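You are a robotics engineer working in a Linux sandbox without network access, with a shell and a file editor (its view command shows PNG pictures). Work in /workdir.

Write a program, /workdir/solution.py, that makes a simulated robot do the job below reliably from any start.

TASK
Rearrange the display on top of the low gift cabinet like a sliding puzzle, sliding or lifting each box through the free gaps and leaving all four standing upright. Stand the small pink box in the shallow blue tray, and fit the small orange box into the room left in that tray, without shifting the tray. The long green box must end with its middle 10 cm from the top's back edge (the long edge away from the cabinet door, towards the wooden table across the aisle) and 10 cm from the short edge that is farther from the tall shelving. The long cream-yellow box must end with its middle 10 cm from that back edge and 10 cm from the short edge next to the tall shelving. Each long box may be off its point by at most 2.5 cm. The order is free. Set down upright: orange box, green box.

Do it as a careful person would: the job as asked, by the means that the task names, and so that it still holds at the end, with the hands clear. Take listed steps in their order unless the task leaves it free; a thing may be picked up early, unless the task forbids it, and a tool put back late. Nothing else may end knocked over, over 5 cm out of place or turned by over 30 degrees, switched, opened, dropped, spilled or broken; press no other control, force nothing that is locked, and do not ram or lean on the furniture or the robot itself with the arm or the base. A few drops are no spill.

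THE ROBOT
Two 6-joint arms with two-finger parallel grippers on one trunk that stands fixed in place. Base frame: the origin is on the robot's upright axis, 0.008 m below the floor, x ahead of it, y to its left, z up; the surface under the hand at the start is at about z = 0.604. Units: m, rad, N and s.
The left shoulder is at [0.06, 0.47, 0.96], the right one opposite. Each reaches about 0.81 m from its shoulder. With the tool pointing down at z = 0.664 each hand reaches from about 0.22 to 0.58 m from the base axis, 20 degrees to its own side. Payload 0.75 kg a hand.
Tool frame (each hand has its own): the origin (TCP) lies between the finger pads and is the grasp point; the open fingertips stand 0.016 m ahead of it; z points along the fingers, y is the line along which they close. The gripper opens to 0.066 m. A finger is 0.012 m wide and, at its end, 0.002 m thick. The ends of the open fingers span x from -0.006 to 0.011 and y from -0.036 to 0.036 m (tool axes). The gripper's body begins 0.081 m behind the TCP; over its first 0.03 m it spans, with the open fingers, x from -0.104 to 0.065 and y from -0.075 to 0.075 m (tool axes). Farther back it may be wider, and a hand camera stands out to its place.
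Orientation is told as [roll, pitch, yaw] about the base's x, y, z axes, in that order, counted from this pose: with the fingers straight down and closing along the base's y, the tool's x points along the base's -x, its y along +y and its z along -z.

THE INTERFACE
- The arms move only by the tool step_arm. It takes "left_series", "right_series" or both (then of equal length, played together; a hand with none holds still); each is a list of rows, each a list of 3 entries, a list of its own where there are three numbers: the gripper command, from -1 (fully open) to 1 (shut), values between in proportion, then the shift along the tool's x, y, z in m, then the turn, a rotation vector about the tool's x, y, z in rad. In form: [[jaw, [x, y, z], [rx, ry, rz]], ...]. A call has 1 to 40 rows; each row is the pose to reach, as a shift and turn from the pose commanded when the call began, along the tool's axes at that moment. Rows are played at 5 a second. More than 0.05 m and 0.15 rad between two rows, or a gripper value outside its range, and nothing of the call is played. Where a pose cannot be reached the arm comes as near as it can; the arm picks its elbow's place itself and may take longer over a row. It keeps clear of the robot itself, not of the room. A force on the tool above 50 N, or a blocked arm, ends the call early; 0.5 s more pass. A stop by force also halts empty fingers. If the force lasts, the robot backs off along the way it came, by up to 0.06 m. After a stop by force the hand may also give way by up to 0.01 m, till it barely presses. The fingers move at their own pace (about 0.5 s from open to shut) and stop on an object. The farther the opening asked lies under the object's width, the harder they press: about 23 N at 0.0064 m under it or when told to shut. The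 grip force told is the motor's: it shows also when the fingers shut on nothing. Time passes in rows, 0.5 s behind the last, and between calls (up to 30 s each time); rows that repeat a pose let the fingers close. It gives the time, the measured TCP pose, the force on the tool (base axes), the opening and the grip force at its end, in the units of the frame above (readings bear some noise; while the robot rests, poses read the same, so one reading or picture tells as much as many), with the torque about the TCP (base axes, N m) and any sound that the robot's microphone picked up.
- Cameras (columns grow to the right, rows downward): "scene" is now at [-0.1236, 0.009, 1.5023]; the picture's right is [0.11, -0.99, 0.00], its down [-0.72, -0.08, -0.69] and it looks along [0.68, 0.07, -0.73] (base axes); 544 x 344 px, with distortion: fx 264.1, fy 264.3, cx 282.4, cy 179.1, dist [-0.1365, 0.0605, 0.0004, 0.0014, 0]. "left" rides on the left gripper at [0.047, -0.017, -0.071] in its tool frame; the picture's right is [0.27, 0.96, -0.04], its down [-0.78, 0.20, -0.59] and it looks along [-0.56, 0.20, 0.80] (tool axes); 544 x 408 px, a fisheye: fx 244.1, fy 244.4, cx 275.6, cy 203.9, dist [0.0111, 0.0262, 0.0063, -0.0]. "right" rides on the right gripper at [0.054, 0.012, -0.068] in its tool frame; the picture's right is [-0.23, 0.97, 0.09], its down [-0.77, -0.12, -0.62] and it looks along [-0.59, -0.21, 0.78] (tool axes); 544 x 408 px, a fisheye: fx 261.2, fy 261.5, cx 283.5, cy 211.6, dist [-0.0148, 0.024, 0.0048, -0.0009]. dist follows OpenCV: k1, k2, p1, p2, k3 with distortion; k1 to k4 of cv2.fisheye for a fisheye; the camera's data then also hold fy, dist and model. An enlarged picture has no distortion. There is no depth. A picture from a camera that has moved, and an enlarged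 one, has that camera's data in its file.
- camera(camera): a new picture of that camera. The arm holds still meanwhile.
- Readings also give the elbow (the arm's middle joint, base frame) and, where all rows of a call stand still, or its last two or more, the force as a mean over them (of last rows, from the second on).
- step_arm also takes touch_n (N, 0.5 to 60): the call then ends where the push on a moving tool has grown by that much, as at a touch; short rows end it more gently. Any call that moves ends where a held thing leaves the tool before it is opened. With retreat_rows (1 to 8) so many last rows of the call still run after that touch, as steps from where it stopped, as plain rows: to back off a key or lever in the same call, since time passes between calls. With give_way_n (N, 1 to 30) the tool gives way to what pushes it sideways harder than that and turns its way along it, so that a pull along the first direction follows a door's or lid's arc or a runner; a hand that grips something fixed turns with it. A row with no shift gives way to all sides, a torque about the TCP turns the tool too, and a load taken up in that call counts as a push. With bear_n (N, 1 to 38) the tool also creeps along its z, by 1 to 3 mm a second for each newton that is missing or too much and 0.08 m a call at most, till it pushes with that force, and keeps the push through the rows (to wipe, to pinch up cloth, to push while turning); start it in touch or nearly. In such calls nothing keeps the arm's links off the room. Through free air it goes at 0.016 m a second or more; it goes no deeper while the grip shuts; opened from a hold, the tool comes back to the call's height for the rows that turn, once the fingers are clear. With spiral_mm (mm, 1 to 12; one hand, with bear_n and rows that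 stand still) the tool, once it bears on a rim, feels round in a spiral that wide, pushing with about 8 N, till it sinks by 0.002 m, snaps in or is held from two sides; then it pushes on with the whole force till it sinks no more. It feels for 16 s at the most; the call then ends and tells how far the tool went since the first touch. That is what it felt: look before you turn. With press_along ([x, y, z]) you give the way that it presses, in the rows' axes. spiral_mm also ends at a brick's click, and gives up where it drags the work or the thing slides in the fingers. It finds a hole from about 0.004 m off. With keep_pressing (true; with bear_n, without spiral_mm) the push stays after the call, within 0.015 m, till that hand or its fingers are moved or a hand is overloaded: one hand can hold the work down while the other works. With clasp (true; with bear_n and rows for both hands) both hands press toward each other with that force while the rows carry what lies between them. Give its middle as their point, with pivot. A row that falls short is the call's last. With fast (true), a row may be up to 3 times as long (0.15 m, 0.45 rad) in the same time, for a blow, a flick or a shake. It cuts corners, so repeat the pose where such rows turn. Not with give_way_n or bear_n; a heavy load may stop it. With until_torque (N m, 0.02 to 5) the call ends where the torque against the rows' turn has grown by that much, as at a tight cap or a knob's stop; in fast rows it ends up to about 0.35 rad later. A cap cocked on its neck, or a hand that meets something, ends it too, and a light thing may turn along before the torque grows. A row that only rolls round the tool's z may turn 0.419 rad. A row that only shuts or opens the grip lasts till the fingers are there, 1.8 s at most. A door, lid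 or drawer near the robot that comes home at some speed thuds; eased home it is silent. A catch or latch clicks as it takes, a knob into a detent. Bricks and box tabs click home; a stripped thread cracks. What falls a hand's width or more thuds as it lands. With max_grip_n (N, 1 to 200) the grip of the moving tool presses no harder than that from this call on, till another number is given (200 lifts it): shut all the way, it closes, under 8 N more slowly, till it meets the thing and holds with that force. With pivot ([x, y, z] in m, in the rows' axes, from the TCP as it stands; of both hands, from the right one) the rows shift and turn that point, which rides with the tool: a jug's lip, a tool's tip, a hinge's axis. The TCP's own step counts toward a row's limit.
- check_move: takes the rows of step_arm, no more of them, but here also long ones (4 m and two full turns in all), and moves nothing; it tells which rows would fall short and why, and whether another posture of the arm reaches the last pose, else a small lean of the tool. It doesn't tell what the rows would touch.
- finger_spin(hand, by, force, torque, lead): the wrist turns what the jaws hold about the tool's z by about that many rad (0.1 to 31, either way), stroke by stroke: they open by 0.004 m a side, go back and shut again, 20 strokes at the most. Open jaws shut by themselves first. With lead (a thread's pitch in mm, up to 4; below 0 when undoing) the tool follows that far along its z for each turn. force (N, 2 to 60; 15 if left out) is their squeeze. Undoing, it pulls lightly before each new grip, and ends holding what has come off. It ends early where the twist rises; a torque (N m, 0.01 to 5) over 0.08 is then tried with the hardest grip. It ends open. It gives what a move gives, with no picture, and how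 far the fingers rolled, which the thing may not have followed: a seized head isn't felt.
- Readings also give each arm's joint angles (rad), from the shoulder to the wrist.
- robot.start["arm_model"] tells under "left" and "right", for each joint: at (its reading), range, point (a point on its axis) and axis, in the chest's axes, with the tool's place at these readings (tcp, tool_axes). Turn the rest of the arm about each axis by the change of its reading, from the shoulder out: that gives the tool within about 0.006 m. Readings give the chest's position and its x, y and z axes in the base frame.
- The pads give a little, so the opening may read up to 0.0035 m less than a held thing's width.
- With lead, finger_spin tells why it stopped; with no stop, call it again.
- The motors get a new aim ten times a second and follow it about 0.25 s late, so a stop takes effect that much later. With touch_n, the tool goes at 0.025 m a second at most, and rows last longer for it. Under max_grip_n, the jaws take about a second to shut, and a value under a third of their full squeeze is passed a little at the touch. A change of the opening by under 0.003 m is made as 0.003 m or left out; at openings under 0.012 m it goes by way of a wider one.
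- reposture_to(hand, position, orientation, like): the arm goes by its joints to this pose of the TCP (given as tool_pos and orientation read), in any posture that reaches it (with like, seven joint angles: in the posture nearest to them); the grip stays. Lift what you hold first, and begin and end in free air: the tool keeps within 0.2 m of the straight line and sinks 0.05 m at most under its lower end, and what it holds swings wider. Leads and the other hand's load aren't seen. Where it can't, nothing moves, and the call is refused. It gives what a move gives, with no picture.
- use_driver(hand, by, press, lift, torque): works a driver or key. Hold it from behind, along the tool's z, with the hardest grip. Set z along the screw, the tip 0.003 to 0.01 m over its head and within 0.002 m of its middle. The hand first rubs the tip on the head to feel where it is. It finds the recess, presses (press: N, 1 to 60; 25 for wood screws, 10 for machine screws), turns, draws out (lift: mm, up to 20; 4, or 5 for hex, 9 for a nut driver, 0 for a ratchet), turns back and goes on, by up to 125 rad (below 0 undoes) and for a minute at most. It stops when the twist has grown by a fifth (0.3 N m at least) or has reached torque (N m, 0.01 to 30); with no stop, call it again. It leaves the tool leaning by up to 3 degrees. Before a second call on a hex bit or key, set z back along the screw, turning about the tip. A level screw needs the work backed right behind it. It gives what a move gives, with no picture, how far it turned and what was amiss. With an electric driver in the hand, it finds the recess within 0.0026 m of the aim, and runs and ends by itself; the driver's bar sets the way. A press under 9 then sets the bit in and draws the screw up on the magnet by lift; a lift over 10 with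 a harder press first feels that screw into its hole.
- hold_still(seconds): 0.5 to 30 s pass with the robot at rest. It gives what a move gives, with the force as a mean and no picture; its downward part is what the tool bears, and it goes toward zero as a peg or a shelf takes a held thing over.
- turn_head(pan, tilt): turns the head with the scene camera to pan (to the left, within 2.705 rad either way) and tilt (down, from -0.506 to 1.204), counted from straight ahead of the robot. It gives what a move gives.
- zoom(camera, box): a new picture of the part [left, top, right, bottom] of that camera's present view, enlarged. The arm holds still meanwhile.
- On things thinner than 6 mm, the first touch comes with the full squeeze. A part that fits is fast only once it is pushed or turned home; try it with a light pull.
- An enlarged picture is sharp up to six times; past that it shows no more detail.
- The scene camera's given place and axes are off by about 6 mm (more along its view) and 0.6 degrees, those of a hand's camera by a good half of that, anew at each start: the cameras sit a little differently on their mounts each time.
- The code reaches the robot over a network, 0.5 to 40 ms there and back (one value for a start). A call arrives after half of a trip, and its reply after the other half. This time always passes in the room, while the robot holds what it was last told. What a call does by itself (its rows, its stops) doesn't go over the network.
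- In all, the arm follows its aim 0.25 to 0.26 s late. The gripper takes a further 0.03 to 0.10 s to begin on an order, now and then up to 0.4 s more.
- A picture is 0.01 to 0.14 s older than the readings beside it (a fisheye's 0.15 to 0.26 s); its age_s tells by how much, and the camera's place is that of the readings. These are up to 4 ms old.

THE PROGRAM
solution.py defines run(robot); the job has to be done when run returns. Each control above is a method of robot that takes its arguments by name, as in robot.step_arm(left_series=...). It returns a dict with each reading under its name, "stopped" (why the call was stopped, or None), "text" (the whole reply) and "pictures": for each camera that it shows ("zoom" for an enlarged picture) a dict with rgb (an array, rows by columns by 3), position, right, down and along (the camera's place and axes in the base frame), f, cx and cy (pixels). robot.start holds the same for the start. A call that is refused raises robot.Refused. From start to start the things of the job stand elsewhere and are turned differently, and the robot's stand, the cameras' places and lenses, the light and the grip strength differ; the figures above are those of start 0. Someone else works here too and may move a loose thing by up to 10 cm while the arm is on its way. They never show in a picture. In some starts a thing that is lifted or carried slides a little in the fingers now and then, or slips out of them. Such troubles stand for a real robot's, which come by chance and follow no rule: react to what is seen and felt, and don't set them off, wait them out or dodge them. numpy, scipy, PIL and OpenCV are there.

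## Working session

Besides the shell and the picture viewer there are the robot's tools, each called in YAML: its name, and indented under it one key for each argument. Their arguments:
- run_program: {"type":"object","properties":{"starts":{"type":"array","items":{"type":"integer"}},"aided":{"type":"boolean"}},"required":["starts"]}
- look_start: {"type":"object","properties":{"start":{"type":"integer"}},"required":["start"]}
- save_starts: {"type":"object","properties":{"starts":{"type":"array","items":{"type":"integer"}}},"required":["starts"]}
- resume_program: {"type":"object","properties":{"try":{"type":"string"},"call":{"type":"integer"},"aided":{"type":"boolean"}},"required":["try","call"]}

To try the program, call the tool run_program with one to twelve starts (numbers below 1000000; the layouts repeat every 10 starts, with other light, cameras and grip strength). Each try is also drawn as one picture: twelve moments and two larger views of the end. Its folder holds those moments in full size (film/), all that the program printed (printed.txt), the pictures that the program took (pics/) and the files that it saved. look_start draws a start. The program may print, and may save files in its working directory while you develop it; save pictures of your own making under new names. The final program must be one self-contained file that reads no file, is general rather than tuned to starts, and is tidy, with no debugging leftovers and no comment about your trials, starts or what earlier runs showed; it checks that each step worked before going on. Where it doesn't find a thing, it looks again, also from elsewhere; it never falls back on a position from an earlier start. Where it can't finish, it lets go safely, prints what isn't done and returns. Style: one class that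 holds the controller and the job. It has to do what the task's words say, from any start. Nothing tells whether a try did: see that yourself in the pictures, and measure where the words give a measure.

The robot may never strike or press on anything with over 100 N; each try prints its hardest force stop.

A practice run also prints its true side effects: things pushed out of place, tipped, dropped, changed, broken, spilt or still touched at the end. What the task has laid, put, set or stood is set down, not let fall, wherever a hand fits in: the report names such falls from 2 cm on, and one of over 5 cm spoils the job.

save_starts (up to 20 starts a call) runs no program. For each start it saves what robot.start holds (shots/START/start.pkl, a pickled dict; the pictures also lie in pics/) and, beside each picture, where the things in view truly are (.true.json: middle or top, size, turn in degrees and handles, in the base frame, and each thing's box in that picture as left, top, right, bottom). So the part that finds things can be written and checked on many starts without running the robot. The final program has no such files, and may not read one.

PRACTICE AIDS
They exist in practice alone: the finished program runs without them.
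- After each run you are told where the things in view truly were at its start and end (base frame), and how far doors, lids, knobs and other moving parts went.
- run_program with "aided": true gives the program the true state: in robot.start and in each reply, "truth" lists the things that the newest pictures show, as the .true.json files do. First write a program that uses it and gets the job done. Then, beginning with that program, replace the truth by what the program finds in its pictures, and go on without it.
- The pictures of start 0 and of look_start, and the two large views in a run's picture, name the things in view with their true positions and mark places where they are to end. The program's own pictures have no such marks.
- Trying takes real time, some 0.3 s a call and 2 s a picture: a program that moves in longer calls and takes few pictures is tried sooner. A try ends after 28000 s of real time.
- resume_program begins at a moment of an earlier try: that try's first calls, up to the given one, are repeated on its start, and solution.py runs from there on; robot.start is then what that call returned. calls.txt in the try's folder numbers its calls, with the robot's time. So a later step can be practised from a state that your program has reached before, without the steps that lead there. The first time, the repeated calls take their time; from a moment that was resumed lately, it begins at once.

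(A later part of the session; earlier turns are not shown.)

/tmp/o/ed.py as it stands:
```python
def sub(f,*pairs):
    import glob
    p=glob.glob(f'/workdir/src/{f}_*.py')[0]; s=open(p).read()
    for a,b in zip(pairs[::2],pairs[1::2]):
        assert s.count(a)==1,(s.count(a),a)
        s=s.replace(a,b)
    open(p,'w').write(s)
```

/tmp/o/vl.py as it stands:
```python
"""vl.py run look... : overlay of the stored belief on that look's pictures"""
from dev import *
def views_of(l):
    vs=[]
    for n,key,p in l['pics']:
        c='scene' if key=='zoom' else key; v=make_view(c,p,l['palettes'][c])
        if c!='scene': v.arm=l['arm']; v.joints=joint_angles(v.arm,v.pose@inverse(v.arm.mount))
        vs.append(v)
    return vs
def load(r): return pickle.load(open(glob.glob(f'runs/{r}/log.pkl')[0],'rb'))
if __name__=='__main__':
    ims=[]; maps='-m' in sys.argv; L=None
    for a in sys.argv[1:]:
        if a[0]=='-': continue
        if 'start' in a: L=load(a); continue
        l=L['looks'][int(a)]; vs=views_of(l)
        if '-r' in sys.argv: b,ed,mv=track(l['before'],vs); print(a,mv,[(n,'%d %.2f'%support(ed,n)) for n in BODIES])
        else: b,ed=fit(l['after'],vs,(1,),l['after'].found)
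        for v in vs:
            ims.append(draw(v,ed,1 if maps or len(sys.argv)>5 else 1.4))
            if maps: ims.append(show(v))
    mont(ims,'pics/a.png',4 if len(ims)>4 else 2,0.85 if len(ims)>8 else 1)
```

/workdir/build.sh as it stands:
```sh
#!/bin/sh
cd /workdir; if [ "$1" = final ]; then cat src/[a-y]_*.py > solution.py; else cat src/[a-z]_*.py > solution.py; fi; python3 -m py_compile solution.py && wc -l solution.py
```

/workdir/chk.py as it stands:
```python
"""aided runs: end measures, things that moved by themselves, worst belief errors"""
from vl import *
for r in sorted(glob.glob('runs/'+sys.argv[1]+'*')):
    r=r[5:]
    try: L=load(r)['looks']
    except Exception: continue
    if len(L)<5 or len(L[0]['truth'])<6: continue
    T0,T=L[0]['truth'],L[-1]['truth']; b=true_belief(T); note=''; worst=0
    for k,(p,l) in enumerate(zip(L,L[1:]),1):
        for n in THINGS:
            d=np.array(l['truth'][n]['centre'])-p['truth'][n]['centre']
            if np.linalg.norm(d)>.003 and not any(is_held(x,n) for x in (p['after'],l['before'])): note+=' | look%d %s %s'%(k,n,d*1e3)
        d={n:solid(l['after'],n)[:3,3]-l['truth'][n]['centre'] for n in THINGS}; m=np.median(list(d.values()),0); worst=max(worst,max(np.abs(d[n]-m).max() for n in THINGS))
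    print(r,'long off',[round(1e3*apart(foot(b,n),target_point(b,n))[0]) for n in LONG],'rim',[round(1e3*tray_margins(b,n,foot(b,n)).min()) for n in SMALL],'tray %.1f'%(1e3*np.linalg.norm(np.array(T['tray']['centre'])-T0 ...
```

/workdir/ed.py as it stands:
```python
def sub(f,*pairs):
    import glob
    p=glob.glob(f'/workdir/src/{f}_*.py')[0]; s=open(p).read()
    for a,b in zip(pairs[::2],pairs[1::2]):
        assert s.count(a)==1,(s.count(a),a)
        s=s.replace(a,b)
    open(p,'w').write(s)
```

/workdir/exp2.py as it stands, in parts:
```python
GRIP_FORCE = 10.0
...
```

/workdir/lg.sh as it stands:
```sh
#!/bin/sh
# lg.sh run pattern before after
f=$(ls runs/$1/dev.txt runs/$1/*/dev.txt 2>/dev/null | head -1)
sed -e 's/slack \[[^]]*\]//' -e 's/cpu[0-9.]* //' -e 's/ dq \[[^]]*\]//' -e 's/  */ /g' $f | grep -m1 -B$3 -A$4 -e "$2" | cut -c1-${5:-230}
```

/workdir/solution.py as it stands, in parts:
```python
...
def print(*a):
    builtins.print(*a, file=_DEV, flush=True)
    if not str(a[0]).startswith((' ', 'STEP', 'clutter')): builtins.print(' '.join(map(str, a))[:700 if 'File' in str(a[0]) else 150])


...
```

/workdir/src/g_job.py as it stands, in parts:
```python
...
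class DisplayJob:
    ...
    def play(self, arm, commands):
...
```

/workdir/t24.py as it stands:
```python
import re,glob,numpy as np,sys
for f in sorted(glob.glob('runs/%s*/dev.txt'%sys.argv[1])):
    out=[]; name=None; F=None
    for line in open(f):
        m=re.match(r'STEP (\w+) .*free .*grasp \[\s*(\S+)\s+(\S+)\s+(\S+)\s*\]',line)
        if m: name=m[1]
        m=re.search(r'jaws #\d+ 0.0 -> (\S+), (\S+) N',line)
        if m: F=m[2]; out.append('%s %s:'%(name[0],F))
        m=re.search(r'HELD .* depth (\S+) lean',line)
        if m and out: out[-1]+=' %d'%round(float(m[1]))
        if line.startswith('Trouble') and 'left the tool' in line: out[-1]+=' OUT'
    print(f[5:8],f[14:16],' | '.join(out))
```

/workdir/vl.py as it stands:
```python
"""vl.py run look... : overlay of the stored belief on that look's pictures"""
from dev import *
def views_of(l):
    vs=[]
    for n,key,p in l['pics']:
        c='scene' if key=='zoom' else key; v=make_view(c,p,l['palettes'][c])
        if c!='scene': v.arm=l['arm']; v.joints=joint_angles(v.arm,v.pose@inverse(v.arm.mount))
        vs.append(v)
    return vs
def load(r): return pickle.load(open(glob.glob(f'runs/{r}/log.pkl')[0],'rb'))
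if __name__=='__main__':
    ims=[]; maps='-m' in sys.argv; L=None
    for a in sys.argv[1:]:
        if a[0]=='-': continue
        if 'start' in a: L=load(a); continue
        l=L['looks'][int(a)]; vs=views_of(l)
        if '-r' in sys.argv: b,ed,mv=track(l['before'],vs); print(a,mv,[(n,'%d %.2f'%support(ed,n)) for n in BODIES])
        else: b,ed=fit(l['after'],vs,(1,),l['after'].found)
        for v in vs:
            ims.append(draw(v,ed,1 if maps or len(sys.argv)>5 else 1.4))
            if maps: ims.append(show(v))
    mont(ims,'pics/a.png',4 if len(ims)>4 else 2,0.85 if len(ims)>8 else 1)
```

```bash
cd /workdir && python3 - <<'E'
from ed import sub
sub('g','''GRIP_FORCE = 9.0
''','''# The small cartons are the lightest and the softest.
GRIP_FORCES = {"pink": 8.0, "orange": 8.0, "green": 9.5, "cream": 12.0}
''',
'''    def play(self, arm, commands):
        poses = [arm.command]
''','''    def play(self, arm, commands):
        poses, held = [arm.command], self.belief.held
        force = GRIP_FORCES[held.name] if held else min(GRIP_FORCES.values())
''',
'''[1] * bool(self.belief.held)''','''[1] * bool(held)''',
'max_grip_n=GRIP_FORCE,','max_grip_n=force,')
E
./build.sh; ./lg.sh 026_start50 "Trouble" 6 14; python3 t24.py 026
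```

```text
1416 solution.py
 look28 #139 t243 cab 98/87 tra 69/42 pin 75/74 ora 84/38 gre 87/73 cre 67/142 hand 68/152 
 jaws #140 0.0 -> 46.7, 10.0 N
 drive #141 r 3 err [0.2 1.3 0.6] F [10.0, 9.9, -16.4]
 look29 #143 t251 cab 98/102 tra 75/45 pin 76/67 ora 81/32 gre 89/79 cre 79/147 hand 80/162 HELD [1.1 0.6] depth 6.3 lean -10.1 side -0.8 twist -1.3 gap 0.2 
STEP cream right held lean -10 grasp [ 1.1 0.6 109.5] goal [492.8 -91.8 602.4] 91 vias 0 cost 0.23
 TEXT 144 stopped in row 11 (right hand): the held thing left the tool; the commanded pose is now the measured one
Trouble: the cream box isn't in the fingers
 jaws #145 58.9 -> 59.0, 0.1 N
 drive #146 r 7 DOWN err [ 2.8 2.9 15.1] F [0.4, 1.4, -9.5]
 look30 #149 t260 cab 100/143 tra 79/72 pin 94/91 ora 68/72 gre 85/108 cre 71/145 hand 80/297 MOVED [('cream', 33)] MISSING [] 
STEP cream right free lean -10 grasp [ 0. 0. 97.8] goal [492.6 -91.8 602.2] 91 vias 0 cost 0.38
 drive #150 r 5 err [-0.4 -0.4 1.2] F [15.4, 13.3, -4.6]
 look31 #152 t264 cab 98/154 tra 71/67 pin 76/90 ora 72/76 gre 81/103 cre 58/162 hand 66/318 
STEP cream right free lean -10 grasp [ 0. 0. 97.8] goal [492.2 -92.1 602.1] 91 vias 0 cost 0.29
 jaws #153 62.3 -> 62.0, 0.0 N
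 drive #154 r 6 err [-0.9 -0.9 -0.1] F [-1.5, 0.5, 5.5]
 look32 #156 t270 cab 99/120 tra 68/57 pin 86/83 ora 84/69 gre 81/96 cre 78/164 hand 80/273 
 drive #157 r 5 err [-0. -1.8 -0.1] F [-10.2, -10.5, 8.0]
 look33 #159 t274 cab 96/93 tra 75/48 pin 77/68 ora 71/60 gre 78/87 cre 79/148 hand 72/199 
 jaws #160 0.0 -> 46.7, 10.7 N
 drive #161 r 3 err [0.8 0.2 0.6] F [13.4, 10.5, -14.4]
026 41 c 7.9: 19 19 19 | o 8.2: 19 19 19 19 | p 9.1: 10 9 10 10 | g 7.7: 17 17 18
026 50 p 9.4: 18 18 18 | o 9.8: 17 17 17 17 | g 8.3: 18 11 11 | c 10.0: 6 | c 10.7: 18 18 18
026 53 g 8.1: 17 17 17 | p 7.6: 8 8 8 | o 7.5: 8 8 8 8 | c 8.3: 17 17 17
026 54 p 8.9: 18 18 19 | o 8.4: 22 21 22 | g 8.1: 18 19 18 | c 9.1: 16 16 16
026 55 c 9.3: 19 19 19 | o 8.0: 9 10 10 10 | p 8.4: 8 9 9 9 | g 9.1: 19 18 18
026 57 g 7.6: 18 18 18 | c 8.1: 19 20 19 | o 7.9: 18 18 18 18 | p 7.9: 8 5 -3 -3
```

run_program:
  starts: [57,45,40,61,62,63,64,65,66,67,68,69]
  aided: true

```text
start 57: the program ran to its end; ended at 233 s after 146 calls; force stops 0; side effects: none; picture: runs/027_start57/film.png
truly, at the start (base frame, m): jelly mix box middle [0.376, 0.211, 0.654], turned -102.0 degrees; coin dish middle [0.57, 0.153, 0.607], turned -79.0 degrees; pudding mix box middle [0.373, 0.108, 0.654], turned -74.0 degrees; butter biscuits box middle [0.472, -0.048, 0.659], turned -86.0 degrees; gift cabinet top top [0.472, 0.12, 0.6], turned -87.0 degrees; matcha wafers box middle [0.446, 0.35, 0.659], turned -87.0 degrees
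truly, at the end (base frame, m): jelly mix box middle [0.579, 0.116, 0.658], turned -169.0 degrees; coin dish middle [0.57, 0.153, 0.607], turned -79.0 degrees; pudding mix box middle [0.563, 0.194, 0.658], turned 11.0 degrees; butter biscuits box middle [0.535, -0.069, 0.659], turned -117.0 degrees; gift cabinet top top [0.472, 0.12, 0.6], turned -87.0 degrees; matcha wafers box middle [0.516, 0.312, 0.659], turned -132.0 degrees
truly, parts that move: gift cabinet door turns from 0 (shut) to 105 (open) degrees: 0 at the start, 0 to 0 on the way, 0 at the end
END real 587 looks 33

start 45: the program ran to its end; ended at 241 s after 140 calls; force stops 0; side effects: none; picture: runs/027_start45/film.png
truly, at the start (base frame, m): jelly mix box middle [0.304, 0.114, 0.647], turned 105.0 degrees; coin dish middle [0.508, 0.089, 0.602], turned -165.0 degrees; pudding mix box middle [0.325, -0.068, 0.647], turned -124.0 degrees; butter biscuits box middle [0.42, -0.149, 0.652], turned -85.0 degrees; gift cabinet top top [0.422, 0.067, 0.595], turned -86.0 degrees; matcha wafers box middle [0.355, 0.203, 0.652], turned -72.0 degrees
truly, at the end (base frame, m): jelly mix box middle [0.464, 0.078, 0.651], turned 105.0 degrees; coin dish middle [0.508, 0.089, 0.602], turned -165.0 degrees; pudding mix box middle [0.537, 0.097, 0.651], turned -75.0 degrees; butter biscuits box middle [0.488, -0.11, 0.652], turned -86.0 degrees; gift cabinet top top [0.422, 0.067, 0.595], turned -86.0 degrees; matcha wafers box middle [0.459, 0.255, 0.652], turned -86.0 degrees
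truly, parts that move: gift cabinet door turns from 0 (shut) to 105 (open) degrees: 0 at the start, 0 to 0 on the way, 0 at the end
END real 622 looks 33

start 40: the program ran to its end; ended at 214 s after 137 calls; force stops 0; side effects: none; picture: runs/027_start40/film.png
truly, at the start (base frame, m): jelly mix box middle [0.332, 0.122, 0.657], turned -93.0 degrees; coin dish middle [0.464, 0.086, 0.611], turned -179.0 degrees; pudding mix box middle [0.334, 0.014, 0.657], turned -83.0 degrees; butter biscuits box middle [0.348, -0.137, 0.662], turned -72.0 degrees; gift cabinet top top [0.43, 0.094, 0.604], turned -89.0 degrees; matcha wafers box middle [0.31, 0.278, 0.662], turned -89.0 degrees
truly, at the end (base frame, m): jelly mix box middle [0.507, 0.087, 0.661], turned -89.0 degrees; coin dish middle [0.464, 0.086, 0.611], turned -179.0 degrees; pudding mix box middle [0.423, 0.084, 0.661], turned -89.0 degrees; butter biscuits box middle [0.489, -0.092, 0.662], turned -88.0 degrees; gift cabinet top top [0.43, 0.094, 0.604], turned -89.0 degrees; matcha wafers box middle [0.48, 0.283, 0.662], turned -89.0 degrees
truly, parts that move: gift cabinet door turns from 0 (shut) to 105 (open) degrees: 0 at the start, 0 to 0 on the way, 0 at the end
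END real 551 looks 31

start 61: the program ran to its end; ended at 213 s after 141 calls; force stops 0; side effects: none; picture: runs/027_start61/film.png
truly, at the start (base frame, m): jelly mix box middle [0.328, 0.144, 0.629], turned -21.0 degrees; coin dish middle [0.51, 0.101, 0.584], turned 94.0 degrees; pudding mix box middle [0.326, 0.048, 0.629], turned -11.0 degrees; butter biscuits box middle [0.378, -0.093, 0.634], turned -84.0 degrees; gift cabinet top top [0.433, 0.094, 0.578], turned -92.0 degrees; matcha wafers box middle [0.381, 0.278, 0.634], turned -103.0 degrees
truly, at the end (base frame, m): jelly mix box middle [0.513, 0.071, 0.633], turned 4.0 degrees; coin dish middle [0.511, 0.102, 0.584], turned 94.0 degrees; pudding mix box middle [0.508, 0.146, 0.633], turned 4.0 degrees; butter biscuits box middle [0.478, -0.086, 0.634], turned -92.0 degrees; gift cabinet top top [0.433, 0.094, 0.578], turned -92.0 degrees; matcha wafers box middle [0.489, 0.279, 0.634], turned -92.0 degrees
truly, parts that move: gift cabinet door turns from 0 (shut) to 105 (open) degrees: 0 at the start, 0 to 0 on the way, 0 at the end
END real 538 looks 34

start 62: the program ran to its end; ended at 261 s after 146 calls; force stops 0; side effects: none; picture: runs/027_start62/film.png
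truly, at the start (base frame, m): jelly mix box middle [0.295, 0.174, 0.643], turned -86.0 degrees; coin dish middle [0.5, 0.107, 0.597], turned 76.0 degrees; pudding mix box middle [0.302, 0.08, 0.643], turned -89.0 degrees; butter biscuits box middle [0.382, 0.018, 0.648], turned -83.0 degrees; gift cabinet top top [0.427, 0.129, 0.59], turned -86.0 degrees; matcha wafers box middle [0.374, 0.314, 0.648], turned -92.0 degrees
truly, at the end (base frame, m): jelly mix box middle [0.512, 0.147, 0.647], turned -14.0 degrees; coin dish middle [0.5, 0.107, 0.597], turned 76.0 degrees; pudding mix box middle [0.49, 0.07, 0.647], turned -14.0 degrees; butter biscuits box middle [0.491, -0.055, 0.648], turned -161.0 degrees; gift cabinet top top [0.427, 0.129, 0.59], turned -86.0 degrees; matcha wafers box middle [0.467, 0.322, 0.648], turned -86.0 degrees
truly, parts that move: gift cabinet door turns from 0 (shut) to 105 (open) degrees: 0 at the start, 0 to 0 on the way, 0 at the end
END real 657 looks 33

start 63: the program ran to its end; ended at 235 s after 145 calls; force stops 0; side effects: none; picture: runs/027_start63/film.png
truly, at the start (base frame, m): jelly mix box middle [0.393, -0.013, 0.629], turned -89.0 degrees; coin dish middle [0.511, -0.06, 0.584], turned 165.0 degrees; pudding mix box middle [0.346, -0.124, 0.629], turned 56.0 degrees; butter biscuits box middle [0.44, -0.254, 0.634], turned -91.0 degrees; gift cabinet top top [0.472, -0.033, 0.578], turned -90.0 degrees; matcha wafers box middle [0.409, 0.185, 0.634], turned -84.0 degrees
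truly, at the end (base frame, m): jelly mix box middle [0.468, -0.048, 0.633], turned -105.0 degrees; coin dish middle [0.511, -0.059, 0.584], turned 165.0 degrees; pudding mix box middle [0.541, -0.068, 0.633], turned 75.0 degrees; butter biscuits box middle [0.521, -0.218, 0.634], turned -90.0 degrees; gift cabinet top top [0.472, -0.033, 0.578], turned -90.0 degrees; matcha wafers box middle [0.523, 0.146, 0.634], turned -75.0 degrees
truly, parts that move: gift cabinet door turns from 0 (shut) to 105 (open) degrees: 0 at the start, 0 to 0 on the way, 0 at the end
END real 597 looks 33

start 64: the program ran to its end; ended at 249 s after 146 calls; force stops 0; side effects: none; picture: runs/027_start64/film.png
truly, at the start (base frame, m): jelly mix box middle [0.614, 0.416, 0.695], turned 118.0 degrees; coin dish middle [0.497, 0.449, 0.645], turned 78.0 degrees; pudding mix box middle [0.638, 0.537, 0.695], turned -16.0 degrees; butter biscuits box middle [0.543, 0.649, 0.7], turned 82.0 degrees; gift cabinet top top [0.514, 0.454, 0.638], turned 86.0 degrees; matcha wafers box middle [0.545, 0.242, 0.7], turned 78.0 degrees
truly, at the end (base frame, m): jelly mix box middle [0.488, 0.405, 0.699], turned 167.0 degrees; coin dish middle [0.497, 0.45, 0.645], turned 77.0 degrees; pudding mix box middle [0.507, 0.494, 0.699], turned -12.0 degrees; butter biscuits box middle [0.465, 0.669, 0.7], turned 86.0 degrees; matcha wafers box middle [0.435, 0.251, 0.7], turned 85.0 degrees
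truly, parts that move: gift cabinet door turns from 0 (shut) to 105 (open) degrees: 0 at the start, 0 to 0 on the way, 0 at the end
Trouble: something isn't where it was
END real 623 looks 34

start 65: the program ran to its end; ended at 215 s after 147 calls; force stops 0; side effects: none; picture: runs/027_start65/film.png
truly, at the start (base frame, m): jelly mix box middle [0.304, 0.114, 0.647], turned 105.0 degrees; coin dish middle [0.508, 0.089, 0.602], turned -165.0 degrees; pudding mix box middle [0.325, -0.068, 0.647], turned -124.0 degrees; butter biscuits box middle [0.42, -0.149, 0.652], turned -85.0 degrees; gift cabinet top top [0.422, 0.067, 0.595], turned -86.0 degrees; matcha wafers box middle [0.355, 0.203, 0.652], turned -72.0 degrees
truly, at the end (base frame, m): jelly mix box middle [0.469, 0.079, 0.651], turned 105.0 degrees; coin dish middle [0.508, 0.089, 0.602], turned -165.0 degrees; pudding mix box middle [0.539, 0.097, 0.651], turned -75.0 degrees; butter biscuits box middle [0.488, -0.111, 0.652], turned -86.0 degrees; gift cabinet top top [0.422, 0.067, 0.595], turned -86.0 degrees; matcha wafers box middle [0.459, 0.254, 0.652], turned -86.0 degrees
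truly, parts that move: gift cabinet door turns from 0 (shut) to 105 (open) degrees: 0 at the start, 0 to 0 on the way, 0 at the end
END real 548 looks 34

start 66: the program ran to its end; ended at 251 s after 149 calls; force stops 0; side effects: none; picture: runs/027_start66/film.png
truly, at the start (base frame, m): jelly mix box middle [0.538, -0.484, 0.713], turned -29.0 degrees; coin dish middle [0.43, -0.337, 0.661], turned -123.0 degrees; pudding mix box middle [0.632, -0.369, 0.713], turned 29.0 degrees; butter biscuits box middle [0.645, -0.245, 0.718], turned 54.0 degrees; gift cabinet top top [0.478, -0.356, 0.654], turned 51.0 degrees; matcha wafers box middle [0.418, -0.567, 0.718], turned 68.0 degrees
truly, at the end (base frame, m): jelly mix box middle [0.405, -0.377, 0.717], turned -33.0 degrees; coin dish middle [0.429, -0.337, 0.661], turned -123.0 degrees; pudding mix box middle [0.453, -0.297, 0.717], turned -33.0 degrees; butter biscuits box middle [0.561, -0.141, 0.718], turned 51.0 degrees; gift cabinet top top [0.478, -0.356, 0.654], turned 51.0 degrees; matcha wafers box middle [0.286, -0.484, 0.718], turned 51.0 degrees
truly, parts that move: gift cabinet door turns from 0 (shut) to 105 (open) degrees: 0 at the start, 0 to 0 on the way, 0 at the end
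END real 656 looks 33

start 67: the program ran to its end; ended at 255 s after 142 calls; force stops 0; side effects: none; picture: runs/027_start67/film.png
truly, at the start (base frame, m): jelly mix box middle [0.375, 0.211, 0.654], turned -102.0 degrees; coin dish middle [0.57, 0.153, 0.607], turned -79.0 degrees; pudding mix box middle [0.373, 0.108, 0.654], turned -74.0 degrees; butter biscuits box middle [0.472, -0.047, 0.659], turned -86.0 degrees; gift cabinet top top [0.471, 0.12, 0.6], turned -87.0 degrees; matcha wafers box middle [0.446, 0.35, 0.659], turned -87.0 degrees
truly, at the end (base frame, m): jelly mix box middle [0.576, 0.123, 0.658], turned -169.0 degrees; coin dish middle [0.57, 0.153, 0.607], turned -79.0 degrees; pudding mix box middle [0.563, 0.195, 0.658], turned 11.0 degrees; butter biscuits box middle [0.537, -0.069, 0.659], turned -117.0 degrees; gift cabinet top top [0.471, 0.12, 0.6], turned -87.0 degrees; matcha wafers box middle [0.519, 0.314, 0.659], turned -132.0 degrees
truly, parts that move: gift cabinet door turns from 0 (shut) to 105 (open) degrees: 0 at the start, 0 to 0 on the way, 0 at the end
END real 663 looks 33

start 68: the program ran to its end; ended at 272 s after 152 calls; force stops 0; side effects: none; picture: runs/027_start68/film.png
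truly, at the start (base frame, m): jelly mix box middle [0.327, -0.035, 0.638], turned -82.0 degrees; coin dish middle [0.498, -0.095, 0.593], turned 173.0 degrees; pudding mix box middle [0.333, -0.127, 0.638], turned -94.0 degrees; butter biscuits box middle [0.41, -0.288, 0.643], turned -95.0 degrees; gift cabinet top top [0.464, -0.088, 0.586], turned -89.0 degrees; matcha wafers box middle [0.44, 0.122, 0.643], turned -88.0 degrees; bath salts pouch middle [0.717, -0.614, 0.823], turned -88.0 degrees
truly, at the end (base frame, m): jelly mix box middle [0.457, -0.091, 0.642], turned -97.0 degrees; coin dish middle [0.498, -0.095, 0.593], turned 173.0 degrees; pudding mix box middle [0.535, -0.099, 0.642], turned -97.0 degrees; butter biscuits box middle [0.52, -0.27, 0.643], turned -89.0 degrees; gift cabinet top top [0.464, -0.088, 0.586], turned -89.0 degrees; matcha wafers box middle [0.51, 0.098, 0.643], turned -89.0 degrees
truly, parts that move: gift cabinet door turns from 0 (shut) to 105 (open) degrees: 0 at the start, 0 to 0 on the way, 0 at the end
END real 654 looks 35

start 69: the program ran to its end; ended at 219 s after 136 calls; force stops 0; side effects: none; picture: runs/027_start69/film.png
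truly, at the start (base frame, m): jelly mix box middle [0.328, 0.136, 0.623], turned -168.0 degrees; coin dish middle [0.471, 0.126, 0.578], turned 4.0 degrees; pudding mix box middle [0.327, 0.066, 0.623], turned 177.0 degrees; butter biscuits box middle [0.444, -0.059, 0.628], turned -84.0 degrees; gift cabinet top top [0.427, 0.095, 0.572], turned -85.0 degrees; matcha wafers box middle [0.289, 0.291, 0.628], turned -83.0 degrees
truly, at the end (base frame, m): jelly mix box middle [0.507, 0.129, 0.627], turned -87.0 degrees; coin dish middle [0.47, 0.126, 0.578], turned 4.0 degrees; pudding mix box middle [0.431, 0.121, 0.627], turned 94.0 degrees; butter biscuits box middle [0.49, -0.079, 0.628], turned -100.0 degrees; gift cabinet top top [0.427, 0.095, 0.572], turned -85.0 degrees; matcha wafers box middle [0.461, 0.278, 0.628], turned -85.0 degrees
truly, parts that move: gift cabinet door turns from 0 (shut) to 105 (open) degrees: 0 at the start, 0 to 0 on the way, 0 at the end
END real 543 looks 31
```

```bash
cd /workdir && export OMP_NUM_THREADS=1 && python3 chk.py 027; python3 t24.py 027; ./lg.sh 027_start64 "Trouble" 8 8 300
```

```text
027_start40 long off [1, 2] rim [12, 11] tray 0.0 tilt 0 err 4 
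027_start45 long off [2, 3] rim [11, 12] tray 0.0 tilt 0 err 5 
027_start57 long off [4, 3] rim [10, 11] tray 0.0 tilt 0 err 2 
027_start61 long off [6, 3] rim [12, 12] tray 1.4 tilt 0 err 2 
027_start62 long off [1, 4] rim [10, 11] tray 0.0 tilt 0 err 2 
027_start63 long off [2, 5] rim [11, 11] tray 1.0 tilt 0 err 4 
027_start64 long off [2, 2] rim [12, 12] tray 1.0 tilt 0 err 11 
027_start65 long off [1, 3] rim [11, 12] tray 0.0 tilt 0 err 3 
027_start66 long off [2, 1] rim [12, 12] tray 1.0 tilt 0 err 2 
027_start67 long off [2, 0] rim [12, 11] tray 0.0 tilt 0 err 3 
027_start68 long off [3, 2] rim [11, 11] tray 0.0 tilt 0 err 3 
027_start69 long off [1, 2] rim [11, 9] tray 1.0 tilt 0 err 2 
027 40 p 4.5: 16 16 16 | o 4.9: 18 18 18 | g 7.4: 17 18 17 | c 10.9: 20 20 20
027 45 o 6.4: 9 8 9 9 | p 5.7: 8 8 8 8 | g 7.6: 17 17 17 | c 9.8: 18 18 18
027 57 g 7.8: 19 18 19 | c 10.2: 18 18 14 | o 6.3: 17 17 18 17 | p 5.0: 8 6 5 5
027 61 p 6.6: 8 8 8 8 | o 5.0: 19 19 19 18 | g 6.0: 17 18 17 | c 9.7: 18 18 18
027 62 p 5.9: 19 19 18 18 | g 7.6: 19 20 20 | c 10.3: 20 20 20 | o 6.6: 18 18 18 18
027 63 g 7.0: 18 18 12 | o 6.4: 7 7 7 1 | p 5.7: 8 9 9 | c 9.8: 19 19 19
027 64 p 6.6: 19 11 12 | o 5.6: 18 18 18 | g 7.9: 16 17 10 | c 10.7: 19 19 19
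027 65 c 9.9: 18 18 18 | o 5.2: 8 8 3 4 | p 6.5: 5 5 5 5 | g 6.3: 18 18 18
027 66 p 6.4: 15 14 14 14 | g 7.9: 18 18 18 | c 9.7: 9 9 9 | o 6.0: 18 18 18 17
027 67 g 7.5: 18 18 18 | c 12.3: 18 19 18 | o 7.0: 18 18 18 18 | p 6.0: 8 8 8 9
027 68 o 6.0: 8 8 8 8 | p 5.6: 17 17 17 17 | g 6.8: 18 18 18 | c 9.7: 17 17 17
027 69 g 6.7: 18 18 18 | c 9.9: 19 20 19 | p 6.5: 18 18 18 | o 6.6: 17 18 17
 drive #52 l 20 err [-0.2 -0.4 -1.6] F [-27.5, -4.3, -0.9]
 look9 #54 t75 cab 98/111 tra 87/49 pin 94/38 ora 98/102 gre 88/104 cre 40/93 hand 81/229 
STEP orange left free lean -10 grasp [ 0. 0. 95.9] goal [511.2 497.5 640.8] 168 vias 2 cost 0.60
 jaws #55 61.1 -> 61.4, 0.0 N
 drive #56 l 6 err [-0.3 -0.1 0.1] F [5.7, 0.5, 5.1]
 look10 #58 t80 cab 98/110 tra 91/59 pin 94/38 ora 96/132 gre 87/91 cre 48/93 hand 86/258 
 drive #59 l 5 err [-1.6 -0.8 -0.3] F [-20.5, -4.1, 7.2]
 look11 #61 t84 cab 97/79 tra 88/61 pin 94/38 ora 94/138 gre 86/79 cre 45/77 hand 94/215 MOVED [('cream', 16)] MISSING [] ERR cream [-11.2 -10.3 -0.1] tilt 0
Trouble: something isn't where it was
 drive #62 l 11 DOWN err [1.2 0.8 2.9] F [-1.8, 0.2, -9.3]
 look12 #65 t89 cab 96/110 tra 90/54 pin 94/38 ora 90/98 gre 86/106 cre 48/95 hand 80/233 MOVED [('cream', 16)] MISSING [] 
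STEP orange left free lean -10 grasp [ 0. 0. 96.] goal [510.7 497.4 640.8] 168 vias 2 cost 0.71
 jaws #66 61.1 -> 61.4, 0.2 N
 drive #67 l 7 err [-0.9 0. 0.5] F [5.5, 1.0, 5.9]
 look13 #69 t95 cab 98/110 tra 91/59 pin 94/38 ora 93/131 gre 88/93 cre 44/93 hand 83/259 
 drive #70 l 5 err [ 0.3 -0.3 0.7] F [-5.6, -1.5, 4.3]
 look14 #72 t98 cab 97/82 tra 91/61 pin 94/38 ora 94/136 gre 85/77 cre 54/85 hand 86/221 
```

```bash
cd /workdir && export OMP_NUM_THREADS=1 && python3 vl.py 027_start64 11 12 -m
```

```text
(no output)
```

View /workdir/pics/a.png

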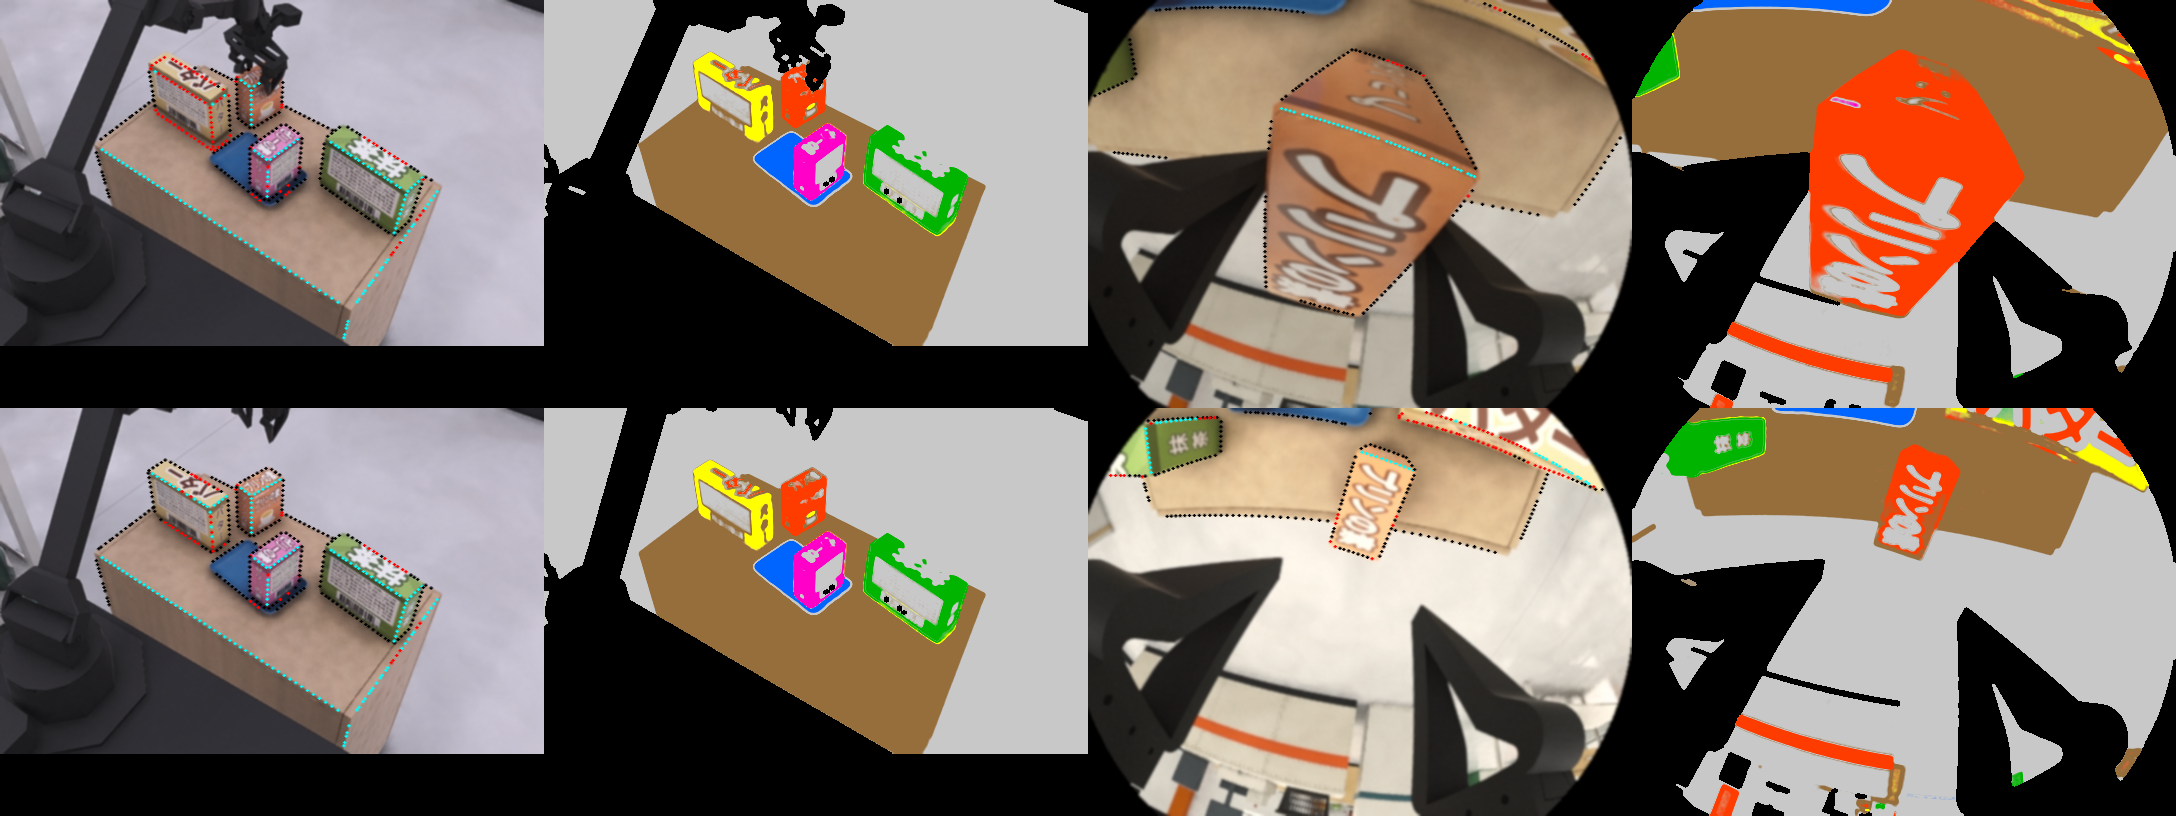

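```bash
cd /workdir && python3 - <<'E'
from ed import sub
sub('g','except (RuntimeError, self.robot.Refused) as trouble:','except (RuntimeError, np.linalg.LinAlgError, self.robot.Refused) as trouble:')
E
./build.sh final && python3 - <<'E'
import ast,re,collections
s=open('/workdir/solution.py').read(); t=ast.parse(s)
words=collections.Counter(re.findall(r'[A-Za-z_]\w*',s))
names=[n.name for n in ast.walk(t) if isinstance(n,(ast.FunctionDef,ast.ClassDef))]+[x.id for n in t.body if isinstance(n,ast.Assign) for x in ast.walk(n.targets[0]) if isinstance(x,ast.Name)]
print('unused',[n for n in names if words[n]<2])
print('long',[i for i,l in enumerate(s.split('\n')) if len(l)>120])
print(re.findall(r'.*(?:truth|open\(|pickle|start \d|trial|debug).*',s))
for f in ast.walk(t):
    if isinstance(f,ast.FunctionDef):
        st={x.id for x in ast.walk(f) if isinstance(x,ast.Name) and isinstance(x.ctx,ast.Store)}|{a.arg for a in f.args.args}
        ld={x.id for x in ast.walk(f) if isinstance(x,ast.Name) and isinstance(x.ctx,ast.Load)}
        if st-ld-{'_','self'}: print(f.name,st-ld-{'_'})
E
```

```text
1320 solution.py
unused ['__init__']
long []
[]
```

run_program:
  starts: [70,71,72,73,74,75,76,77,78,79,60,85]

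```text
start 70: the program ran to its end; ended at 229 s after 144 calls; force stops 0; side effects: none; picture: runs/028_start70/film.png
truly, at the start (base frame, m): jelly mix box middle [0.332, 0.121, 0.657], turned -93.0 degrees; coin dish middle [0.464, 0.086, 0.611], turned -179.0 degrees; pudding mix box middle [0.334, 0.014, 0.657], turned -83.0 degrees; butter biscuits box middle [0.348, -0.137, 0.662], turned -72.0 degrees; gift cabinet top top [0.43, 0.094, 0.604], turned -89.0 degrees; matcha wafers box middle [0.31, 0.278, 0.662], turned -89.0 degrees
truly, at the end (base frame, m): jelly mix box middle [0.502, 0.086, 0.661], turned -89.0 degrees; coin dish middle [0.464, 0.085, 0.611], turned -179.0 degrees; pudding mix box middle [0.423, 0.084, 0.661], turned -89.0 degrees; butter biscuits box middle [0.489, -0.093, 0.662], turned -89.0 degrees; gift cabinet top top [0.43, 0.094, 0.604], turned -89.0 degrees; matcha wafers box middle [0.48, 0.283, 0.662], turned -89.0 degrees
truly, parts that move: gift cabinet door turns from 0 (shut) to 105 (open) degrees: 0 at the start, 0 to 0 on the way, 0 at the end

start 71: the program ran to its end; ended at 220 s after 145 calls; force stops 0; side effects: none; picture: runs/028_start71/film.png
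truly, at the start (base frame, m): jelly mix box middle [0.328, 0.144, 0.629], turned -21.0 degrees; coin dish middle [0.51, 0.101, 0.584], turned 94.0 degrees; pudding mix box middle [0.326, 0.048, 0.629], turned -11.0 degrees; butter biscuits box middle [0.378, -0.093, 0.634], turned -84.0 degrees; gift cabinet top top [0.432, 0.094, 0.578], turned -92.0 degrees; matcha wafers box middle [0.381, 0.279, 0.634], turned -103.0 degrees
truly, at the end (base frame, m): jelly mix box middle [0.509, 0.142, 0.633], turned 4.0 degrees; coin dish middle [0.511, 0.101, 0.584], turned 94.0 degrees; pudding mix box middle [0.514, 0.071, 0.633], turned 4.0 degrees; butter biscuits box middle [0.477, -0.088, 0.634], turned -92.0 degrees; gift cabinet top top [0.432, 0.094, 0.578], turned -92.0 degrees; matcha wafers box middle [0.489, 0.273, 0.634], turned -92.0 degrees
truly, parts that move: gift cabinet door turns from 0 (shut) to 105 (open) degrees: 0 at the start, 0 to 0 on the way, 0 at the end

start 72: the program ran to its end; ended at 283 s after 147 calls; force stops 0; side effects: none; picture: runs/028_start72/film.png
truly, at the start (base frame, m): jelly mix box middle [0.295, 0.174, 0.643], turned -86.0 degrees; coin dish middle [0.5, 0.107, 0.597], turned 76.0 degrees; pudding mix box middle [0.302, 0.08, 0.643], turned -89.0 degrees; butter biscuits box middle [0.382, 0.018, 0.648], turned -83.0 degrees; gift cabinet top top [0.427, 0.129, 0.59], turned -86.0 degrees; matcha wafers box middle [0.374, 0.314, 0.648], turned -92.0 degrees
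truly, at the end (base frame, m): jelly mix box middle [0.511, 0.148, 0.647], turned 166.0 degrees; coin dish middle [0.5, 0.107, 0.597], turned 76.0 degrees; pudding mix box middle [0.49, 0.065, 0.647], turned -13.0 degrees; butter biscuits box middle [0.491, -0.055, 0.648], turned -161.0 degrees; gift cabinet top top [0.427, 0.129, 0.59], turned -86.0 degrees; matcha wafers box middle [0.469, 0.322, 0.648], turned -86.0 degrees
truly, parts that move: gift cabinet door turns from 0 (shut) to 105 (open) degrees: 0 at the start, 0 to 0 on the way, 0 at the end

start 73: the program ran to its end; ended at 221 s after 136 calls; force stops 0; side effects: none; picture: runs/028_start73/film.png
truly, at the start (base frame, m): jelly mix box middle [0.393, -0.013, 0.629], turned -89.0 degrees; coin dish middle [0.511, -0.061, 0.584], turned 165.0 degrees; pudding mix box middle [0.346, -0.124, 0.629], turned 56.0 degrees; butter biscuits box middle [0.44, -0.254, 0.634], turned -91.0 degrees; gift cabinet top top [0.472, -0.033, 0.578], turned -90.0 degrees; matcha wafers box middle [0.409, 0.185, 0.634], turned -84.0 degrees; bath salts pouch middle [0.72, -0.556, 0.811], turned -105.0 degrees; tissues box middle [0.72, -0.605, 1.007], turned -89.0 degrees
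truly, at the end (base frame, m): jelly mix box middle [0.535, -0.066, 0.633], turned -105.0 degrees; coin dish middle [0.511, -0.06, 0.584], turned 165.0 degrees; pudding mix box middle [0.467, -0.048, 0.633], turned -105.0 degrees; butter biscuits box middle [0.522, -0.218, 0.634], turned -90.0 degrees; gift cabinet top top [0.472, -0.033, 0.578], turned -90.0 degrees; matcha wafers box middle [0.522, 0.147, 0.634], turned -90.0 degrees
truly, parts that move: gift cabinet door turns from 0 (shut) to 105 (open) degrees: 0 at the start, 0 to 0 on the way, 0 at the end

start 74: the program ran to its end; ended at 235 s after 139 calls; force stops 0; side effects: none; picture: runs/028_start74/film.png
truly, at the start (base frame, m): jelly mix box middle [0.613, 0.416, 0.695], turned 118.0 degrees; coin dish middle [0.497, 0.45, 0.645], turned 78.0 degrees; pudding mix box middle [0.638, 0.537, 0.695], turned -16.0 degrees; butter biscuits box middle [0.543, 0.649, 0.7], turned 82.0 degrees; gift cabinet top top [0.514, 0.454, 0.638], turned 86.0 degrees; matcha wafers box middle [0.544, 0.242, 0.7], turned 78.0 degrees
truly, at the end (base frame, m): jelly mix box middle [0.488, 0.405, 0.699], turned 168.0 degrees; coin dish middle [0.497, 0.45, 0.645], turned 78.0 degrees; pudding mix box middle [0.506, 0.496, 0.699], turned -12.0 degrees; butter biscuits box middle [0.465, 0.668, 0.7], turned 86.0 degrees; matcha wafers box middle [0.436, 0.251, 0.7], turned 86.0 degrees
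truly, parts that move: gift cabinet door turns from 0 (shut) to 105 (open) degrees: 0 at the start, 0 to 0 on the way, 0 at the end

start 75: the program ran to its end; ended at 285 s after 186 calls; force stops 0; side effects: none; picture: runs/028_start75/film.png
truly, at the start (base frame, m): jelly mix box middle [0.304, 0.114, 0.647], turned 105.0 degrees; coin dish middle [0.508, 0.089, 0.602], turned -165.0 degrees; pudding mix box middle [0.325, -0.068, 0.647], turned -124.0 degrees; butter biscuits box middle [0.42, -0.149, 0.652], turned -85.0 degrees; gift cabinet top top [0.422, 0.067, 0.595], turned -86.0 degrees; matcha wafers box middle [0.355, 0.203, 0.652], turned -72.0 degrees
truly, at the end (base frame, m): jelly mix box middle [0.464, 0.077, 0.651], turned 105.0 degrees; coin dish middle [0.509, 0.089, 0.602], turned -165.0 degrees; pudding mix box middle [0.537, 0.098, 0.651], turned -74.0 degrees; butter biscuits box middle [0.487, -0.111, 0.652], turned -86.0 degrees; gift cabinet top top [0.422, 0.067, 0.595], turned -86.0 degrees; matcha wafers box middle [0.458, 0.254, 0.652], turned -86.0 degrees
truly, parts that move: gift cabinet door turns from 0 (shut) to 105 (open) degrees: 0 at the start, 0 to 0 on the way, 0 at the end
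Trouble: the orange box isn't in the fingers
Trouble: the pink box isn't in the fingers

start 76: the program ran to its end; ended at 233 s after 142 calls; force stops 0; side effects: none; picture: runs/028_start76/film.png
truly, at the start (base frame, m): jelly mix box middle [0.538, -0.484, 0.713], turned -29.0 degrees; coin dish middle [0.43, -0.337, 0.661], turned -123.0 degrees; pudding mix box middle [0.632, -0.369, 0.713], turned 29.0 degrees; butter biscuits box middle [0.645, -0.245, 0.718], turned 54.0 degrees; gift cabinet top top [0.478, -0.356, 0.654], turned 51.0 degrees; matcha wafers box middle [0.418, -0.567, 0.718], turned 68.0 degrees
truly, at the end (base frame, m): jelly mix box middle [0.405, -0.376, 0.717], turned -33.0 degrees; coin dish middle [0.43, -0.337, 0.661], turned -123.0 degrees; pudding mix box middle [0.455, -0.298, 0.717], turned -33.0 degrees; butter biscuits box middle [0.563, -0.142, 0.718], turned 51.0 degrees; gift cabinet top top [0.478, -0.356, 0.654], turned 51.0 degrees; matcha wafers box middle [0.285, -0.482, 0.718], turned 51.0 degrees
truly, parts that move: gift cabinet door turns from 0 (shut) to 105 (open) degrees: 0 at the start, 0 to 0 on the way, 0 at the end

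start 77: the program ran to its end; ended at 231 s after 141 calls; force stops 0; side effects: none; picture: runs/028_start77/film.png
truly, at the start (base frame, m): jelly mix box middle [0.375, 0.211, 0.654], turned -102.0 degrees; coin dish middle [0.57, 0.153, 0.607], turned -79.0 degrees; pudding mix box middle [0.373, 0.108, 0.654], turned -74.0 degrees; butter biscuits box middle [0.472, -0.047, 0.659], turned -86.0 degrees; gift cabinet top top [0.471, 0.12, 0.6], turned -87.0 degrees; matcha wafers box middle [0.446, 0.35, 0.659], turned -87.0 degrees
truly, at the end (base frame, m): jelly mix box middle [0.579, 0.114, 0.657], turned -170.0 degrees; coin dish middle [0.57, 0.153, 0.607], turned -79.0 degrees; pudding mix box middle [0.564, 0.193, 0.657], turned 11.0 degrees; butter biscuits box middle [0.535, -0.068, 0.659], turned -102.0 degrees; gift cabinet top top [0.471, 0.12, 0.6], turned -87.0 degrees; matcha wafers box middle [0.517, 0.31, 0.659], turned -132.0 degrees
truly, parts that move: gift cabinet door turns from 0 (shut) to 105 (open) degrees: 0 at the start, 0 to 0 on the way, 0 at the end

start 78: the program ran to its end; ended at 263 s after 143 calls; force stops 0; side effects: none; picture: runs/028_start78/film.png
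truly, at the start (base frame, m): jelly mix box middle [0.327, -0.035, 0.638], turned -82.0 degrees; coin dish middle [0.498, -0.095, 0.593], turned 173.0 degrees; pudding mix box middle [0.333, -0.127, 0.638], turned -94.0 degrees; butter biscuits box middle [0.41, -0.288, 0.643], turned -95.0 degrees; gift cabinet top top [0.464, -0.088, 0.586], turned -89.0 degrees; matcha wafers box middle [0.44, 0.122, 0.643], turned -88.0 degrees
truly, at the end (base frame, m): jelly mix box middle [0.452, -0.09, 0.642], turned -97.0 degrees; coin dish middle [0.498, -0.095, 0.593], turned 173.0 degrees; pudding mix box middle [0.529, -0.099, 0.642], turned -97.0 degrees; butter biscuits box middle [0.519, -0.269, 0.643], turned -88.0 degrees; gift cabinet top top [0.464, -0.088, 0.586], turned -89.0 degrees; matcha wafers box middle [0.511, 0.096, 0.643], turned -58.0 degrees
truly, parts that move: gift cabinet door turns from 0 (shut) to 105 (open) degrees: 0 at the start, 0 to 0 on the way, 0 at the end

start 79: the program ran to its end; ended at 212 s after 132 calls; force stops 0; side effects: none; picture: runs/028_start79/film.png
truly, at the start (base frame, m): jelly mix box middle [0.328, 0.136, 0.623], turned -168.0 degrees; coin dish middle [0.471, 0.126, 0.578], turned 4.0 degrees; pudding mix box middle [0.327, 0.066, 0.623], turned 177.0 degrees; butter biscuits box middle [0.444, -0.059, 0.628], turned -84.0 degrees; gift cabinet top top [0.427, 0.095, 0.572], turned -85.0 degrees; matcha wafers box middle [0.289, 0.291, 0.628], turned -83.0 degrees
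truly, at the end (base frame, m): jelly mix box middle [0.507, 0.129, 0.627], turned -86.0 degrees; coin dish middle [0.469, 0.126, 0.578], turned 4.0 degrees; pudding mix box middle [0.428, 0.123, 0.627], turned 93.0 degrees; butter biscuits box middle [0.491, -0.08, 0.628], turned -100.0 degrees; gift cabinet top top [0.427, 0.095, 0.572], turned -85.0 degrees; matcha wafers box middle [0.462, 0.278, 0.628], turned -85.0 degrees
truly, parts that move: gift cabinet door turns from 0 (shut) to 105 (open) degrees: 0 at the start, 0 to 0 on the way, 0 at the end

start 60: the program ran to its end; ended at 204 s after 141 calls; force stops 0; side effects: none; picture: runs/028_start60/film.png
truly, at the start (base frame, m): jelly mix box middle [0.332, 0.121, 0.657], turned -93.0 degrees; coin dish middle [0.464, 0.086, 0.611], turned -179.0 degrees; pudding mix box middle [0.334, 0.014, 0.657], turned -83.0 degrees; butter biscuits box middle [0.348, -0.137, 0.662], turned -72.0 degrees; gift cabinet top top [0.43, 0.094, 0.604], turned -89.0 degrees; matcha wafers box middle [0.31, 0.278, 0.662], turned -89.0 degrees
truly, at the end (base frame, m): jelly mix box middle [0.501, 0.087, 0.661], turned -89.0 degrees; coin dish middle [0.464, 0.086, 0.611], turned -179.0 degrees; pudding mix box middle [0.422, 0.085, 0.661], turned -89.0 degrees; butter biscuits box middle [0.488, -0.093, 0.662], turned -89.0 degrees; gift cabinet top top [0.43, 0.094, 0.604], turned -89.0 degrees; matcha wafers box middle [0.48, 0.282, 0.662], turned -89.0 degrees
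truly, parts that move: gift cabinet door turns from 0 (shut) to 105 (open) degrees: 0 at the start, 0 to 0 on the way, 0 at the end

start 85: the program ran to its end; ended at 260 s after 169 calls; force stops 0; side effects: none; picture: runs/028_start85/film.png
truly, at the start (base frame, m): jelly mix box middle [0.304, 0.114, 0.647], turned 105.0 degrees; coin dish middle [0.508, 0.09, 0.602], turned -165.0 degrees; pudding mix box middle [0.325, -0.068, 0.647], turned -124.0 degrees; butter biscuits box middle [0.42, -0.149, 0.652], turned -85.0 degrees; gift cabinet top top [0.422, 0.067, 0.595], turned -86.0 degrees; matcha wafers box middle [0.355, 0.203, 0.652], turned -72.0 degrees
truly, at the end (base frame, m): jelly mix box middle [0.468, 0.078, 0.651], turned 105.0 degrees; coin dish middle [0.507, 0.089, 0.602], turned -165.0 degrees; pudding mix box middle [0.538, 0.096, 0.651], turned -76.0 degrees; butter biscuits box middle [0.488, -0.111, 0.652], turned -86.0 degrees; gift cabinet top top [0.422, 0.067, 0.595], turned -86.0 degrees; matcha wafers box middle [0.459, 0.254, 0.652], turned -85.0 degrees
truly, parts that move: gift cabinet door turns from 0 (shut) to 105 (open) degrees: 0 at the start, 0 to 0 on the way, 0 at the end
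```

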